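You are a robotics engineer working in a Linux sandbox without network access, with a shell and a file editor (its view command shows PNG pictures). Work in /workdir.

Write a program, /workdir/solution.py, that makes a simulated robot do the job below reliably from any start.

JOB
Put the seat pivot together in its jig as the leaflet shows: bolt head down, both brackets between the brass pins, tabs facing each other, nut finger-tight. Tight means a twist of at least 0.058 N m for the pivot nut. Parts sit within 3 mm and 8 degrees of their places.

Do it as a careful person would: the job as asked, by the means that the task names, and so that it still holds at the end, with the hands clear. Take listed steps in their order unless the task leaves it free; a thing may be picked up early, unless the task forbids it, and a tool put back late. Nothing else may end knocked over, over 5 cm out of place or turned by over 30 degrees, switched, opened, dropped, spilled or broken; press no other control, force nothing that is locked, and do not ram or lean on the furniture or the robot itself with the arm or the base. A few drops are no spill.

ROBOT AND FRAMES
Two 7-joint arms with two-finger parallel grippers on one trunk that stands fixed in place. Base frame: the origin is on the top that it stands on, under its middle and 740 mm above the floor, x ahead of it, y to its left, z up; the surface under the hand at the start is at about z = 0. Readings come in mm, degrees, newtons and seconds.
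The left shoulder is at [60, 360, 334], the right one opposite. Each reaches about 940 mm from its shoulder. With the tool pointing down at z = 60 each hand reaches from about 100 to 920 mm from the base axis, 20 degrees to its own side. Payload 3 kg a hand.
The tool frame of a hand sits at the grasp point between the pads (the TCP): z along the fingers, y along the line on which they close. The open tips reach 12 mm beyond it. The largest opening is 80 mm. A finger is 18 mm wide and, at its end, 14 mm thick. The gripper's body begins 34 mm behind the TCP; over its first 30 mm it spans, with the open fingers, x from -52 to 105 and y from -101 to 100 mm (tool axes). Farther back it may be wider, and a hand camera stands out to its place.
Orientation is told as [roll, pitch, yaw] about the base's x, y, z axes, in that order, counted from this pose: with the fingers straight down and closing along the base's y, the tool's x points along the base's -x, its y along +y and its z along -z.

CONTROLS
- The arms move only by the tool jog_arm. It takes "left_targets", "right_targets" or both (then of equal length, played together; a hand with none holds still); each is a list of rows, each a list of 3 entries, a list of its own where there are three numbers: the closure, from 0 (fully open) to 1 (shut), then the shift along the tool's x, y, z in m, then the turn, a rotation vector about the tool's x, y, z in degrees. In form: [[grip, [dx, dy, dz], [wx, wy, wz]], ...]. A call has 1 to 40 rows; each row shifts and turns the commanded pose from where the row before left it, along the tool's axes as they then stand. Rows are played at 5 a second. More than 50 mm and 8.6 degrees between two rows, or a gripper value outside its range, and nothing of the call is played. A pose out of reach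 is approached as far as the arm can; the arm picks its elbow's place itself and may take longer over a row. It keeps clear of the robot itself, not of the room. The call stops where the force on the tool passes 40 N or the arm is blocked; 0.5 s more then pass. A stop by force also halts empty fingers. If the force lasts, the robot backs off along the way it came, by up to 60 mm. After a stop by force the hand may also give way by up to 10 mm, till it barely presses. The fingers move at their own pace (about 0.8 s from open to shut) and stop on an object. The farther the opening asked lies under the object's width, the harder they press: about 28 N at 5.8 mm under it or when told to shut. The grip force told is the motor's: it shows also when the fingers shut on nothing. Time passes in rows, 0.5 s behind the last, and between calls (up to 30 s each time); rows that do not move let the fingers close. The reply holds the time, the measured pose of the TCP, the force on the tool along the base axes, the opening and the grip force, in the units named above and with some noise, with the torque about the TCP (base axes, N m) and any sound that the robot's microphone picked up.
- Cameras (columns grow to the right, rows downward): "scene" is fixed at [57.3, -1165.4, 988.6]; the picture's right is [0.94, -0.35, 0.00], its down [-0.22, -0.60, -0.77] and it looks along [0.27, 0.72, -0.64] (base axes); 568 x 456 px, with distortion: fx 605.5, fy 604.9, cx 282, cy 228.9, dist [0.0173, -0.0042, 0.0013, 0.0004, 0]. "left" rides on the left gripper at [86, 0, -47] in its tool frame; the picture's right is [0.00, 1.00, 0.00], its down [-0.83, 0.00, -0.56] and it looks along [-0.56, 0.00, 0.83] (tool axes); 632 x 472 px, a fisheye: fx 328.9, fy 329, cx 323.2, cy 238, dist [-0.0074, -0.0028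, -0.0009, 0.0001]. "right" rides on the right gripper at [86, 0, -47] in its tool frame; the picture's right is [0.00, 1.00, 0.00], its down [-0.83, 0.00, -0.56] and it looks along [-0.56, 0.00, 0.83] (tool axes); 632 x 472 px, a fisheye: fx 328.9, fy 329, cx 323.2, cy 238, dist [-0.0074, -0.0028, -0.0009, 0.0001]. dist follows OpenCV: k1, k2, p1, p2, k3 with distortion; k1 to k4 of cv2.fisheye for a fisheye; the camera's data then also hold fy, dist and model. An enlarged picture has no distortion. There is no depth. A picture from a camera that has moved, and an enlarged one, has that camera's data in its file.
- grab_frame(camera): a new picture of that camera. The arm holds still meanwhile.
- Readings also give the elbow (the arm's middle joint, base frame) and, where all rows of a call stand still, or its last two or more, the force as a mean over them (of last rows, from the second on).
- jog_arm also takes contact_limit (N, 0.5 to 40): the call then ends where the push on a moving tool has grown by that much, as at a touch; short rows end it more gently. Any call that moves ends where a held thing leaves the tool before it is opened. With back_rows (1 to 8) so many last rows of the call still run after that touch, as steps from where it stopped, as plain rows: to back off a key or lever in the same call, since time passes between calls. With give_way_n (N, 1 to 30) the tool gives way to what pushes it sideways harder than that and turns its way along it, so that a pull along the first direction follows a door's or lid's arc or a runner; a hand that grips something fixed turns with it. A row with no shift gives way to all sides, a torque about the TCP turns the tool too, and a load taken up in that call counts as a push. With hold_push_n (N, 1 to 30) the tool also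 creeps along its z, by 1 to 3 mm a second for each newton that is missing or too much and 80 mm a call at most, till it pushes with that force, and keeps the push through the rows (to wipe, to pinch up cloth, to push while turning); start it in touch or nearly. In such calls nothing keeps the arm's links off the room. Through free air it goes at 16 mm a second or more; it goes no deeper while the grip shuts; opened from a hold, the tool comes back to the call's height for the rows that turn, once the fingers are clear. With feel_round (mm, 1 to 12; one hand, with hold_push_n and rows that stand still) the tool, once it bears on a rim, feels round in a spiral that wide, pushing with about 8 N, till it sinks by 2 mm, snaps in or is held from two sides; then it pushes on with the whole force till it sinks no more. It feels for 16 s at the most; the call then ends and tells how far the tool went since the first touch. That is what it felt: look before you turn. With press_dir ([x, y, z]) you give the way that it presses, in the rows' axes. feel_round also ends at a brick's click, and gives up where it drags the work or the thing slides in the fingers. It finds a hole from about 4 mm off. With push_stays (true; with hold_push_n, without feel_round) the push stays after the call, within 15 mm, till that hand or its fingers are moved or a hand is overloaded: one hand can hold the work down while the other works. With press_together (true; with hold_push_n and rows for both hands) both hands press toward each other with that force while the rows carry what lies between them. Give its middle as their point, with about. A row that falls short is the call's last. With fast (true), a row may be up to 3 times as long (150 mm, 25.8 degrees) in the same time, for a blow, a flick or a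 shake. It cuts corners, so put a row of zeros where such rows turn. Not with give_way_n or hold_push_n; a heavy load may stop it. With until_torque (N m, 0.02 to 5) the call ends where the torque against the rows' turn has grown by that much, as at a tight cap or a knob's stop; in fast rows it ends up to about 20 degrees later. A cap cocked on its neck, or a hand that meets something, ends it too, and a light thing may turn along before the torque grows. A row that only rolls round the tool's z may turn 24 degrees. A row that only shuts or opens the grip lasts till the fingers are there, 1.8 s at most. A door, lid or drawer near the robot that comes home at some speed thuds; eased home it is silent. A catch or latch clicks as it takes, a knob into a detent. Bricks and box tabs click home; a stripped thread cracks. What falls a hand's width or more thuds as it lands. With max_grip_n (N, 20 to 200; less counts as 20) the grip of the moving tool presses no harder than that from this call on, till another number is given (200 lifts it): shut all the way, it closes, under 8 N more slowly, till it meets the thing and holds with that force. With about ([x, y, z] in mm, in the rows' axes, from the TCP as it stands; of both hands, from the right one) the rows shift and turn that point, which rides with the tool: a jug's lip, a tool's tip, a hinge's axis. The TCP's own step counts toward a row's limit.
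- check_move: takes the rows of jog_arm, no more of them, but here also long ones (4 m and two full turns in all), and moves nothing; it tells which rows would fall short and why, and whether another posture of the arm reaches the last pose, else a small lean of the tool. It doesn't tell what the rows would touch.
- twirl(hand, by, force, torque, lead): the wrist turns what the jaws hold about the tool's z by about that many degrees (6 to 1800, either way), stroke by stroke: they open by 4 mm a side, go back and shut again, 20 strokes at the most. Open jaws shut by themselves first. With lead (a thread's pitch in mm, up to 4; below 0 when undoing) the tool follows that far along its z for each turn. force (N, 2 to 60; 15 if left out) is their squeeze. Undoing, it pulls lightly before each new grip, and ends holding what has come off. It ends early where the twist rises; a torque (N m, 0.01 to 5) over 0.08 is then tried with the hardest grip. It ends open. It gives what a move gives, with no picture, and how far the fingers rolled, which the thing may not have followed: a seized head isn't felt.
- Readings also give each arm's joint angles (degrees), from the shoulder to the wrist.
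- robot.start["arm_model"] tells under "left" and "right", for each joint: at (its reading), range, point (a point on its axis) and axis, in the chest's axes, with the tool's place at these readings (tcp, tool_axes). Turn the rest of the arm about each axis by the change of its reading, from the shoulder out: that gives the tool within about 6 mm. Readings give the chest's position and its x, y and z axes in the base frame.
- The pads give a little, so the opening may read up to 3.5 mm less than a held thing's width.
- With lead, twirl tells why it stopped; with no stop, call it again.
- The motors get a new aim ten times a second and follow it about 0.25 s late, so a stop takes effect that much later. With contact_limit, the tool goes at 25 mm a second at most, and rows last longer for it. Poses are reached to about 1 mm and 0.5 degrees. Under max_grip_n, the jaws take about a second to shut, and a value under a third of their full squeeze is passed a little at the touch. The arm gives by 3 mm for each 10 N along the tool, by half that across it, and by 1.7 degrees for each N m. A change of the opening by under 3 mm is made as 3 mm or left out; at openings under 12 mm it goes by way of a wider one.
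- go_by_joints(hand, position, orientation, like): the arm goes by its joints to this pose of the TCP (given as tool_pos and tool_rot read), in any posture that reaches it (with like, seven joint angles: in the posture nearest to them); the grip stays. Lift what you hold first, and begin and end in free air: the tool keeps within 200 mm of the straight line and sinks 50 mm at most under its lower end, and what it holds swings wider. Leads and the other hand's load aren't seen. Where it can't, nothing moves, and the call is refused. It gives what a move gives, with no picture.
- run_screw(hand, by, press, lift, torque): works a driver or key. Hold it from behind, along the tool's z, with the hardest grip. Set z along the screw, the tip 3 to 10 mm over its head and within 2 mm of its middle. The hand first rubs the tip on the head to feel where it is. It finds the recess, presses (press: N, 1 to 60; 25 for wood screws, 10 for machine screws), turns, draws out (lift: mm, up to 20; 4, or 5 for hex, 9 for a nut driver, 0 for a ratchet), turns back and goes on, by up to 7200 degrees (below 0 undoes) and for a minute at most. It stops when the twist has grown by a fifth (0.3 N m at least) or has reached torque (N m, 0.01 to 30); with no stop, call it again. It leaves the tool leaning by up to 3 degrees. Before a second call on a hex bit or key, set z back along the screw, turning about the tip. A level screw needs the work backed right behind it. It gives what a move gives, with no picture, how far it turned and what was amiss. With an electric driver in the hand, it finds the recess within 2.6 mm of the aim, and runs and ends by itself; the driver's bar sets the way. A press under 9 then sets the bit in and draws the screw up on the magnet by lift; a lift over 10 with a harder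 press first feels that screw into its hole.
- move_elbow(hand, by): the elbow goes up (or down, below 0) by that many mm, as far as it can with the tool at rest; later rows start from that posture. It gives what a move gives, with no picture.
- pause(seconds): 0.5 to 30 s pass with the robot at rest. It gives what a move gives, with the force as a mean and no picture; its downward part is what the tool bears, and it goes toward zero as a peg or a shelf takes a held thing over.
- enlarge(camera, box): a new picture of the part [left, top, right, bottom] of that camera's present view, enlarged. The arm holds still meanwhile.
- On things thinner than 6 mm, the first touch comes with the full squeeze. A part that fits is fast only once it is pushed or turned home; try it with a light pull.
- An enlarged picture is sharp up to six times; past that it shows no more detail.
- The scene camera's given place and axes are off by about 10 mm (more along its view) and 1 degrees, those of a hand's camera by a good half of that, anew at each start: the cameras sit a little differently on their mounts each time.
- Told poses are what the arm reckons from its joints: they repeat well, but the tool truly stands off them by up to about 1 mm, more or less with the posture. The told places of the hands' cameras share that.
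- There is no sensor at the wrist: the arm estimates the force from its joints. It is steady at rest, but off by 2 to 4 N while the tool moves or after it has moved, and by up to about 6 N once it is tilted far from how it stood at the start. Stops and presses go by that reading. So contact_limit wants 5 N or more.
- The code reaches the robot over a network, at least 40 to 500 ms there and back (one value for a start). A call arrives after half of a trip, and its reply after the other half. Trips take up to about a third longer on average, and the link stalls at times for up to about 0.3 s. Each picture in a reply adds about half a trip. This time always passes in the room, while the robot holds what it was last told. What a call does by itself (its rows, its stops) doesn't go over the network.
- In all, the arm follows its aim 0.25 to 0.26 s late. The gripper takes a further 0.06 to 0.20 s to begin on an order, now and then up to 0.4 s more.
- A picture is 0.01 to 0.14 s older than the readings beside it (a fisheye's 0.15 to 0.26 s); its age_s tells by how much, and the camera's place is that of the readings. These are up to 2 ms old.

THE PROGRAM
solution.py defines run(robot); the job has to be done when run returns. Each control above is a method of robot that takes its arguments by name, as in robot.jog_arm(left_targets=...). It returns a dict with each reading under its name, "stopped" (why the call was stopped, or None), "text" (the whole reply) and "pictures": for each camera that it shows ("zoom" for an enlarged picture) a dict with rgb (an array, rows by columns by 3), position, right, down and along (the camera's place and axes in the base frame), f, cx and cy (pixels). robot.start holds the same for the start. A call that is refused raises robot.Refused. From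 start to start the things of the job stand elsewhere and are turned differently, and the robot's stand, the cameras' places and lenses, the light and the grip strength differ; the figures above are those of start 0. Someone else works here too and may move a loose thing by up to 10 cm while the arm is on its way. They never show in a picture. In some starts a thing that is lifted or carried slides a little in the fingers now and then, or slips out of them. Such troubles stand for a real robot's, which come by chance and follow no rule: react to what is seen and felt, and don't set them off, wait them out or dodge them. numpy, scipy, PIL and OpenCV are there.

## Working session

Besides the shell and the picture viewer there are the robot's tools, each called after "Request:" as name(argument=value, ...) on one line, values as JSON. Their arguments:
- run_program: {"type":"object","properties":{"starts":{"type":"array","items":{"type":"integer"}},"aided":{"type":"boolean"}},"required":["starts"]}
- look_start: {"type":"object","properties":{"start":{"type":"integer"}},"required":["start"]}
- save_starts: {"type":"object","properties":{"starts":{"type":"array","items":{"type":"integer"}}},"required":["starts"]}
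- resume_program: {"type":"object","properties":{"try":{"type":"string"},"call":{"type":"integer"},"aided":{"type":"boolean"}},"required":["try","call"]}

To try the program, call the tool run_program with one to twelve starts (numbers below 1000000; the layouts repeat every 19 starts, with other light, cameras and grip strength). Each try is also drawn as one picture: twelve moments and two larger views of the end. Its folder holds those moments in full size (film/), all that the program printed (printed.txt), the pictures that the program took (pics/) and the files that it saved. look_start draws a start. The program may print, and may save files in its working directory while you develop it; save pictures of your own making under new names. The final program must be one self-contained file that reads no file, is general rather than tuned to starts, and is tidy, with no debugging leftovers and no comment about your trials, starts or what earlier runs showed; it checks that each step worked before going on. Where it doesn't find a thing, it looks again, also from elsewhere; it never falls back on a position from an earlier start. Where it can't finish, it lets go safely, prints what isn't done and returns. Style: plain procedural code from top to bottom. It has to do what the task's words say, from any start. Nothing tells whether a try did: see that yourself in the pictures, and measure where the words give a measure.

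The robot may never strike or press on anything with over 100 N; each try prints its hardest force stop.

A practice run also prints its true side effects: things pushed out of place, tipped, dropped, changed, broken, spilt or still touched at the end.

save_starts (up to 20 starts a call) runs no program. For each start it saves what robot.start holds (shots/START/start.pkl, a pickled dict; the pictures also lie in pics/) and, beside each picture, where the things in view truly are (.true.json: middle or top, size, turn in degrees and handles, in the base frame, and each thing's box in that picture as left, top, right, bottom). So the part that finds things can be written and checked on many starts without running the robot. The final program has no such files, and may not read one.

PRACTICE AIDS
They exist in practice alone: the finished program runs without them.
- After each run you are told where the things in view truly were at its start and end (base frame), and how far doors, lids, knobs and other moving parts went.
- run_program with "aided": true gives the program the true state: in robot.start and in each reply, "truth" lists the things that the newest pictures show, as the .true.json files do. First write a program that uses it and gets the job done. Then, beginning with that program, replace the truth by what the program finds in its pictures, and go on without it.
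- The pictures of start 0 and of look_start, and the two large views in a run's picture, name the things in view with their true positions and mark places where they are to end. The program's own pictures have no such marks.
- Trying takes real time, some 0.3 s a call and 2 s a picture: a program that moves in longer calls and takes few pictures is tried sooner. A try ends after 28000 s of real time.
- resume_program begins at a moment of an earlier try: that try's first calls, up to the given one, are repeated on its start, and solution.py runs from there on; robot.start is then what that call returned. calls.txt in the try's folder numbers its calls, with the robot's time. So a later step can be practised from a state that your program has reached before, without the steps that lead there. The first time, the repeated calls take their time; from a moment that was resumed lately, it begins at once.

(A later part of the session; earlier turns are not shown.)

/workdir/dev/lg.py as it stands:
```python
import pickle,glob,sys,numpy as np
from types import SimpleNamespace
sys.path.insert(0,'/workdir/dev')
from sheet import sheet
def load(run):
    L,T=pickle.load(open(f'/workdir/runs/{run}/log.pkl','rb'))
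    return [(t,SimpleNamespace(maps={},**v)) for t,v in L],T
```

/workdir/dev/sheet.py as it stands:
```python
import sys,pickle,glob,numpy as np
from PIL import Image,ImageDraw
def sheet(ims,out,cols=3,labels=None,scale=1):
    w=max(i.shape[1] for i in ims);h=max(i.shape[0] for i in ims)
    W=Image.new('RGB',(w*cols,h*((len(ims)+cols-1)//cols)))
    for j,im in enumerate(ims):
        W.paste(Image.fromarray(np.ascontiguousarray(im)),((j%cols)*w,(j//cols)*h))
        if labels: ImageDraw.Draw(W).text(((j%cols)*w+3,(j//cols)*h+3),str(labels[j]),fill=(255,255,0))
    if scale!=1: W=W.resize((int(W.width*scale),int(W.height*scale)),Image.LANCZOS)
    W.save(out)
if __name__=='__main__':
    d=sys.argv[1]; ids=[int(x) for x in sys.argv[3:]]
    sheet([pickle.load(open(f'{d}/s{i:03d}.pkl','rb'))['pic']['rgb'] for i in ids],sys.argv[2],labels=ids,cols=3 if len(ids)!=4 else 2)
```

Request:
run_program(starts=[10,11,12,13,14,15,16,17,18], aided=true)

```text
start 10: the program ran to its end; ended at 27 s after 26 calls; force stops 0; side effects: none; picture: runs/007_start10/film.png
truly, at the start (base frame, mm): pivot bolt middle [374.0, 240.0, 58.0], turned -94.0 degrees; lower hinge bracket middle [302.0, -348.0, 36.0], turned -100.0 degrees; leather pivot washer middle [328.0, 243.0, 18.0], turned -94.0 degrees; pivot spacer middle [228.0, 104.0, 6.0], turned 14.0 degrees; pivot tube middle [126.0, 158.0, 24.0], turned 177.0 degrees; pivot spacer middle [470.0, 112.0, 6.0], turned -23.0 degrees; leather pivot washer middle [325.0, 188.0, 18.0], turned -94.0 degrees; upper hinge bracket middle [299.0, -603.0, 3.0], turned -176.0 degrees; pivot nut middle [387.0, 78.0, 13.0], turned -59.0 degrees; leaflet middle [595.0, -234.0, 133.0], turned -90.0 degrees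; hardware board middle [349.0, 167.0, 15.0], turned -94.0 degrees
truly, at the end (base frame, mm): pivot bolt middle [374.0, 240.0, 58.0], turned -94.0 degrees; lower hinge bracket middle [302.0, -348.0, 36.0], turned -100.0 degrees; leather pivot washer middle [328.0, 243.0, 18.0], turned -94.0 degrees; pivot spacer middle [228.0, 104.0, 6.0], turned 14.0 degrees; pivot tube middle [126.0, 158.0, 24.0], turned 177.0 degrees; pivot spacer middle [470.0, 112.0, 6.0], turned -23.0 degrees; leather pivot washer middle [325.0, 188.0, 18.0], turned -94.0 degrees; upper hinge bracket middle [299.0, -603.0, 3.0], turned -176.0 degrees; pivot nut middle [387.0, 78.0, 13.0], turned -59.0 degrees; bracket rest middle [281.0, -415.0, 21.0], turned -100.0 degrees

start 11: the program ran to its end; ended at 37 s after 26 calls; force stops 0; side effects: none; picture: runs/007_start11/film.png
truly, at the start (base frame, mm): pivot bolt middle [406.0, 190.0, 58.0], turned -89.0 degrees; lower hinge bracket middle [429.0, -387.0, 36.0], turned -72.0 degrees; leather pivot washer middle [360.0, 190.0, 18.0], turned -89.0 degrees; pivot spacer middle [393.0, 292.0, 6.0], turned 129.0 degrees; pivot tube middle [188.0, 164.0, 24.0], turned 40.0 degrees; pivot spacer middle [334.0, -148.0, 16.0], turned 147.0 degrees; leather pivot washer middle [361.0, 135.0, 18.0], turned -89.0 degrees; upper hinge bracket middle [489.0, -514.0, 26.0], turned -103.0 degrees; pivot nut middle [273.0, -58.0, 5.0], turned -156.0 degrees; leaflet middle [626.0, -78.0, 133.0], turned -100.0 degrees; hardware board middle [387.0, 115.0, 15.0], turned -89.0 degrees
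truly, at the end (base frame, mm): pivot bolt middle [406.0, 190.0, 58.0], turned -89.0 degrees; lower hinge bracket middle [429.0, -387.0, 36.0], turned -72.0 degrees; leather pivot washer middle [360.0, 190.0, 18.0], turned -89.0 degrees; pivot spacer middle [393.0, 292.0, 6.0], turned 129.0 degrees; pivot tube middle [188.0, 164.0, 24.0], turned 40.0 degrees; pivot spacer middle [334.0, -148.0, 16.0], turned 147.0 degrees; leather pivot washer middle [361.0, 135.0, 18.0], turned -89.0 degrees; upper hinge bracket middle [489.0, -514.0, 26.0], turned -103.0 degrees; pivot nut middle [273.0, -58.0, 5.0], turned -156.0 degrees; bracket rest middle [441.0, -457.0, 21.0], turned -72.0 degrees

start 12: the program ran to its end; ended at 27 s after 26 calls; force stops 0; side effects: none; picture: runs/007_start12/film.png
truly, at the start (base frame, mm): pivot bolt middle [318.0, 221.0, 58.0], turned -59.0 degrees; lower hinge bracket middle [233.0, -251.0, 36.0], turned -68.0 degrees; leather pivot washer middle [279.0, 198.0, 18.0], turned -59.0 degrees; pivot spacer middle [419.0, -271.0, 6.0], turned 57.0 degrees; pivot tube middle [212.0, -147.0, 24.0], turned 133.0 degrees; pivot spacer middle [286.0, -145.0, 6.0], turned -38.0 degrees; leather pivot washer middle [307.0, 151.0, 18.0], turned -59.0 degrees; upper hinge bracket middle [282.0, -371.0, 31.0], turned -68.0 degrees; pivot nut middle [279.0, -66.0, 5.0], turned 146.0 degrees; leaflet middle [611.0, -97.0, 133.0], turned -81.0 degrees
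truly, at the end (base frame, mm): pivot bolt middle [318.0, 221.0, 58.0], turned -59.0 degrees; lower hinge bracket middle [233.0, -251.0, 36.0], turned -68.0 degrees; leather pivot washer middle [279.0, 198.0, 18.0], turned -59.0 degrees; pivot spacer middle [419.0, -271.0, 6.0], turned 57.0 degrees; pivot tube middle [212.0, -147.0, 24.0], turned 133.0 degrees; pivot spacer middle [286.0, -145.0, 6.0], turned -38.0 degrees; leather pivot washer middle [307.0, 151.0, 18.0], turned -59.0 degrees; upper hinge bracket middle [282.0, -371.0, 31.0], turned -68.0 degrees; pivot nut middle [279.0, -66.0, 5.0], turned 146.0 degrees; bracket rest middle [250.0, -319.0, 21.0], turned -68.0 degrees

start 13: the program ran to its end; ended at 27 s after 26 calls; force stops 0; side effects: none; picture: runs/007_start13/film.png
truly, at the start (base frame, mm): pivot bolt middle [370.0, 229.0, 58.0], turned -94.0 degrees; lower hinge bracket middle [309.0, -346.0, 36.0], turned -64.0 degrees; leather pivot washer middle [324.0, 232.0, 18.0], turned -94.0 degrees; pivot spacer middle [307.0, -186.0, 6.0], turned -61.0 degrees; pivot tube middle [198.0, 19.0, 24.0], turned -60.0 degrees; pivot spacer middle [435.0, 66.0, 6.0], turned 148.0 degrees; leather pivot washer middle [320.0, 177.0, 18.0], turned -94.0 degrees; upper hinge bracket middle [393.0, -510.0, 7.0], turned 34.0 degrees; pivot nut middle [285.0, -35.0, 5.0], turned 11.0 degrees; leaflet middle [570.0, -182.0, 133.0], turned -87.0 degrees; hardware board middle [345.0, 156.0, 15.0], turned -94.0 degrees
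truly, at the end (base frame, mm): pivot bolt middle [370.0, 229.0, 58.0], turned -94.0 degrees; lower hinge bracket middle [309.0, -346.0, 36.0], turned -64.0 degrees; leather pivot washer middle [324.0, 232.0, 18.0], turned -94.0 degrees; pivot spacer middle [307.0, -186.0, 6.0], turned -61.0 degrees; pivot tube middle [198.0, 19.0, 24.0], turned -60.0 degrees; pivot spacer middle [435.0, 66.0, 6.0], turned 148.0 degrees; leather pivot washer middle [320.0, 177.0, 18.0], turned -94.0 degrees; upper hinge bracket middle [393.0, -510.0, 7.0], turned 34.0 degrees; pivot nut middle [285.0, -35.0, 5.0], turned 11.0 degrees; bracket rest middle [331.0, -412.0, 21.0], turned -64.0 degrees

start 14: the program ran to its end; ended at 25 s after 26 calls; force stops 0; side effects: none; picture: runs/007_start14/film.png
truly, at the start (base frame, mm): pivot bolt middle [340.0, 145.0, 58.0], turned -90.0 degrees; lower hinge bracket middle [402.0, -374.0, 36.0], turned -90.0 degrees; leather pivot washer middle [294.0, 145.0, 18.0], turned -90.0 degrees; pivot spacer middle [209.0, -17.0, 6.0], turned 94.0 degrees; pivot tube middle [370.0, -90.0, 24.0], turned 171.0 degrees; pivot spacer middle [437.0, -69.0, 6.0], turned 105.0 degrees; leather pivot washer middle [294.0, 90.0, 18.0], turned -90.0 degrees; upper hinge bracket middle [434.0, -548.0, 4.0], turned -47.0 degrees; pivot nut middle [344.0, 15.0, 13.0], turned -90.0 degrees; leaflet middle [595.0, -174.0, 133.0], turned -92.0 degrees
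truly, at the end (base frame, mm): pivot bolt middle [340.0, 145.0, 58.0], turned -90.0 degrees; lower hinge bracket middle [402.0, -374.0, 36.0], turned -90.0 degrees; leather pivot washer middle [294.0, 145.0, 18.0], turned -90.0 degrees; pivot spacer middle [209.0, -17.0, 6.0], turned 94.0 degrees; pivot tube middle [370.0, -90.0, 24.0], turned 171.0 degrees; pivot spacer middle [437.0, -69.0, 6.0], turned 105.0 degrees; leather pivot washer middle [294.0, 90.0, 18.0], turned -90.0 degrees; upper hinge bracket middle [434.0, -548.0, 4.0], turned -47.0 degrees; pivot nut middle [344.0, 15.0, 13.0], turned -90.0 degrees; bracket rest middle [392.0, -444.0, 21.0], turned -90.0 degrees

start 15: the program ran to its end; ended at 27 s after 26 calls; force stops 0; side effects: none; picture: runs/007_start15/film.png
truly, at the start (base frame, mm): pivot bolt middle [280.0, 138.0, 58.0], turned -122.0 degrees; lower hinge bracket middle [372.0, -399.0, 36.0], turned -76.0 degrees; leather pivot washer middle [242.0, 163.0, 18.0], turned -122.0 degrees; pivot spacer middle [181.0, -322.0, 6.0], turned -70.0 degrees; pivot tube middle [251.0, 239.0, 24.0], turned 134.0 degrees; pivot spacer middle [234.0, -112.0, 6.0], turned 153.0 degrees; leather pivot washer middle [212.0, 116.0, 18.0], turned -122.0 degrees; upper hinge bracket middle [386.0, -583.0, 5.0], turned -121.0 degrees; pivot nut middle [214.0, 26.0, 13.0], turned -122.0 degrees; leaflet middle [524.0, -85.0, 133.0], turned -89.0 degrees
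truly, at the end (base frame, mm): pivot bolt middle [280.0, 138.0, 58.0], turned -122.0 degrees; lower hinge bracket middle [372.0, -399.0, 36.0], turned -76.0 degrees; leather pivot washer middle [242.0, 163.0, 18.0], turned -122.0 degrees; pivot spacer middle [181.0, -322.0, 6.0], turned -70.0 degrees; pivot tube middle [251.0, 239.0, 24.0], turned 134.0 degrees; pivot spacer middle [234.0, -112.0, 6.0], turned 153.0 degrees; leather pivot washer middle [212.0, 116.0, 18.0], turned -122.0 degrees; upper hinge bracket middle [386.0, -583.0, 5.0], turned -121.0 degrees; pivot nut middle [214.0, 26.0, 13.0], turned -122.0 degrees; bracket rest middle [379.0, -469.0, 21.0], turned -76.0 degrees

start 16: the program ran to its end; ended at 25 s after 26 calls; force stops 0; side effects: none; picture: runs/007_start16/film.png
truly, at the start (base frame, mm): pivot bolt middle [390.0, 195.0, 58.0], turned -90.0 degrees; lower hinge bracket middle [314.0, -353.0, 36.0], turned -61.0 degrees; leather pivot washer middle [344.0, 195.0, 18.0], turned -90.0 degrees; pivot spacer middle [411.0, 258.0, 6.0], turned 179.0 degrees; pivot tube middle [251.0, 259.0, 24.0], turned -132.0 degrees; pivot spacer middle [450.0, -29.0, 6.0], turned 23.0 degrees; leather pivot washer middle [344.0, 140.0, 18.0], turned -90.0 degrees; upper hinge bracket middle [429.0, -491.0, 7.0], turned -68.0 degrees; pivot nut middle [281.0, -23.0, 5.0], turned -34.0 degrees; leaflet middle [610.0, -34.0, 133.0], turned -93.0 degrees; hardware board middle [370.0, 120.0, 15.0], turned -90.0 degrees
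truly, at the end (base frame, mm): pivot bolt middle [390.0, 195.0, 58.0], turned -90.0 degrees; lower hinge bracket middle [314.0, -353.0, 36.0], turned -61.0 degrees; leather pivot washer middle [344.0, 195.0, 18.0], turned -90.0 degrees; pivot spacer middle [411.0, 258.0, 6.0], turned 179.0 degrees; pivot tube middle [251.0, 259.0, 24.0], turned -132.0 degrees; pivot spacer middle [450.0, -29.0, 6.0], turned 23.0 degrees; leather pivot washer middle [344.0, 140.0, 18.0], turned -90.0 degrees; upper hinge bracket middle [429.0, -491.0, 7.0], turned -68.0 degrees; pivot nut middle [281.0, -23.0, 5.0], turned -34.0 degrees; bracket rest middle [339.0, -419.0, 21.0], turned -61.0 degrees

start 17: the program ran to its end; ended at 26 s after 26 calls; force stops 0; side effects: none; picture: runs/007_start17/film.png
truly, at the start (base frame, mm): pivot bolt middle [322.0, 180.0, 58.0], turned -78.0 degrees; lower hinge bracket middle [371.0, -406.0, 36.0], turned -63.0 degrees; leather pivot washer middle [277.0, 171.0, 18.0], turned -78.0 degrees; pivot spacer middle [449.0, -14.0, 6.0], turned 49.0 degrees; pivot tube middle [426.0, 89.0, 24.0], turned -47.0 degrees; pivot spacer middle [546.0, 86.0, 6.0], turned 115.0 degrees; leather pivot washer middle [289.0, 117.0, 18.0], turned -78.0 degrees; upper hinge bracket middle [430.0, -521.0, 31.0], turned -63.0 degrees; pivot nut middle [283.0, -186.0, 5.0], turned 19.0 degrees; leaflet middle [627.0, -206.0, 133.0], turned -92.0 degrees
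truly, at the end (base frame, mm): pivot bolt middle [322.0, 180.0, 58.0], turned -78.0 degrees; lower hinge bracket middle [371.0, -406.0, 36.0], turned -63.0 degrees; leather pivot washer middle [277.0, 171.0, 18.0], turned -78.0 degrees; pivot spacer middle [449.0, -14.0, 6.0], turned 49.0 degrees; pivot tube middle [426.0, 89.0, 24.0], turned -47.0 degrees; pivot spacer middle [546.0, 86.0, 6.0], turned 115.0 degrees; leather pivot washer middle [289.0, 117.0, 18.0], turned -78.0 degrees; upper hinge bracket middle [430.0, -521.0, 31.0], turned -63.0 degrees; pivot nut middle [283.0, -186.0, 5.0], turned 19.0 degrees; bracket rest middle [394.0, -472.0, 21.0], turned -63.0 degrees

start 18: the program ran to its end; ended at 27 s after 26 calls; force stops 0; side effects: none; picture: runs/007_start18/film.png
truly, at the start (base frame, mm): pivot bolt middle [366.0, 197.0, 58.0], turned -89.0 degrees; lower hinge bracket middle [247.0, -334.0, 36.0], turned -56.0 degrees; leather pivot washer middle [320.0, 197.0, 18.0], turned -89.0 degrees; pivot spacer middle [358.0, -97.0, 16.0], turned 7.0 degrees; pivot tube middle [211.0, 172.0, 24.0], turned -73.0 degrees; pivot spacer middle [430.0, -23.0, 6.0], turned 120.0 degrees; leather pivot washer middle [321.0, 142.0, 18.0], turned -89.0 degrees; upper hinge bracket middle [288.0, -451.0, 23.0], turned 53.0 degrees; pivot nut middle [333.0, -34.0, 5.0], turned 39.0 degrees; leaflet middle [591.0, -249.0, 133.0], turned -82.0 degrees; hardware board middle [347.0, 122.0, 15.0], turned -89.0 degrees
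truly, at the end (base frame, mm): pivot bolt middle [366.0, 197.0, 58.0], turned -89.0 degrees; lower hinge bracket middle [247.0, -334.0, 36.0], turned -56.0 degrees; leather pivot washer middle [320.0, 197.0, 18.0], turned -89.0 degrees; pivot spacer middle [358.0, -97.0, 16.0], turned 7.0 degrees; pivot tube middle [211.0, 172.0, 24.0], turned -73.0 degrees; pivot spacer middle [430.0, -23.0, 6.0], turned 120.0 degrees; leather pivot washer middle [321.0, 142.0, 18.0], turned -89.0 degrees; upper hinge bracket middle [288.0, -451.0, 23.0], turned 53.0 degrees; pivot nut middle [333.0, -34.0, 5.0], turned 39.0 degrees; bracket rest middle [278.0, -397.0, 21.0], turned -56.0 degrees; leaflet middle [591.0, -249.0, 133.0], turned -82.0 degrees
```

```bash
cd /workdir; python3 -c "
import sys;sys.path.insert(0,'dev')
from lg import *
ims=[];lab=[]
for i in range(19):
    L,T=load('%s_start%d'%('006' if i<10 else '007',i)); ims.append(L[6][1].rgb[60:560]); lab.append(i)
sheet(ims[:10],'v/a.png',5,lab[:10],scale=0.62)
sheet(ims[10:],'v/b.png',5,lab[10:],scale=0.62)
print(L[6][1].focal)
"
```

```text
[328.9 328.9]
```

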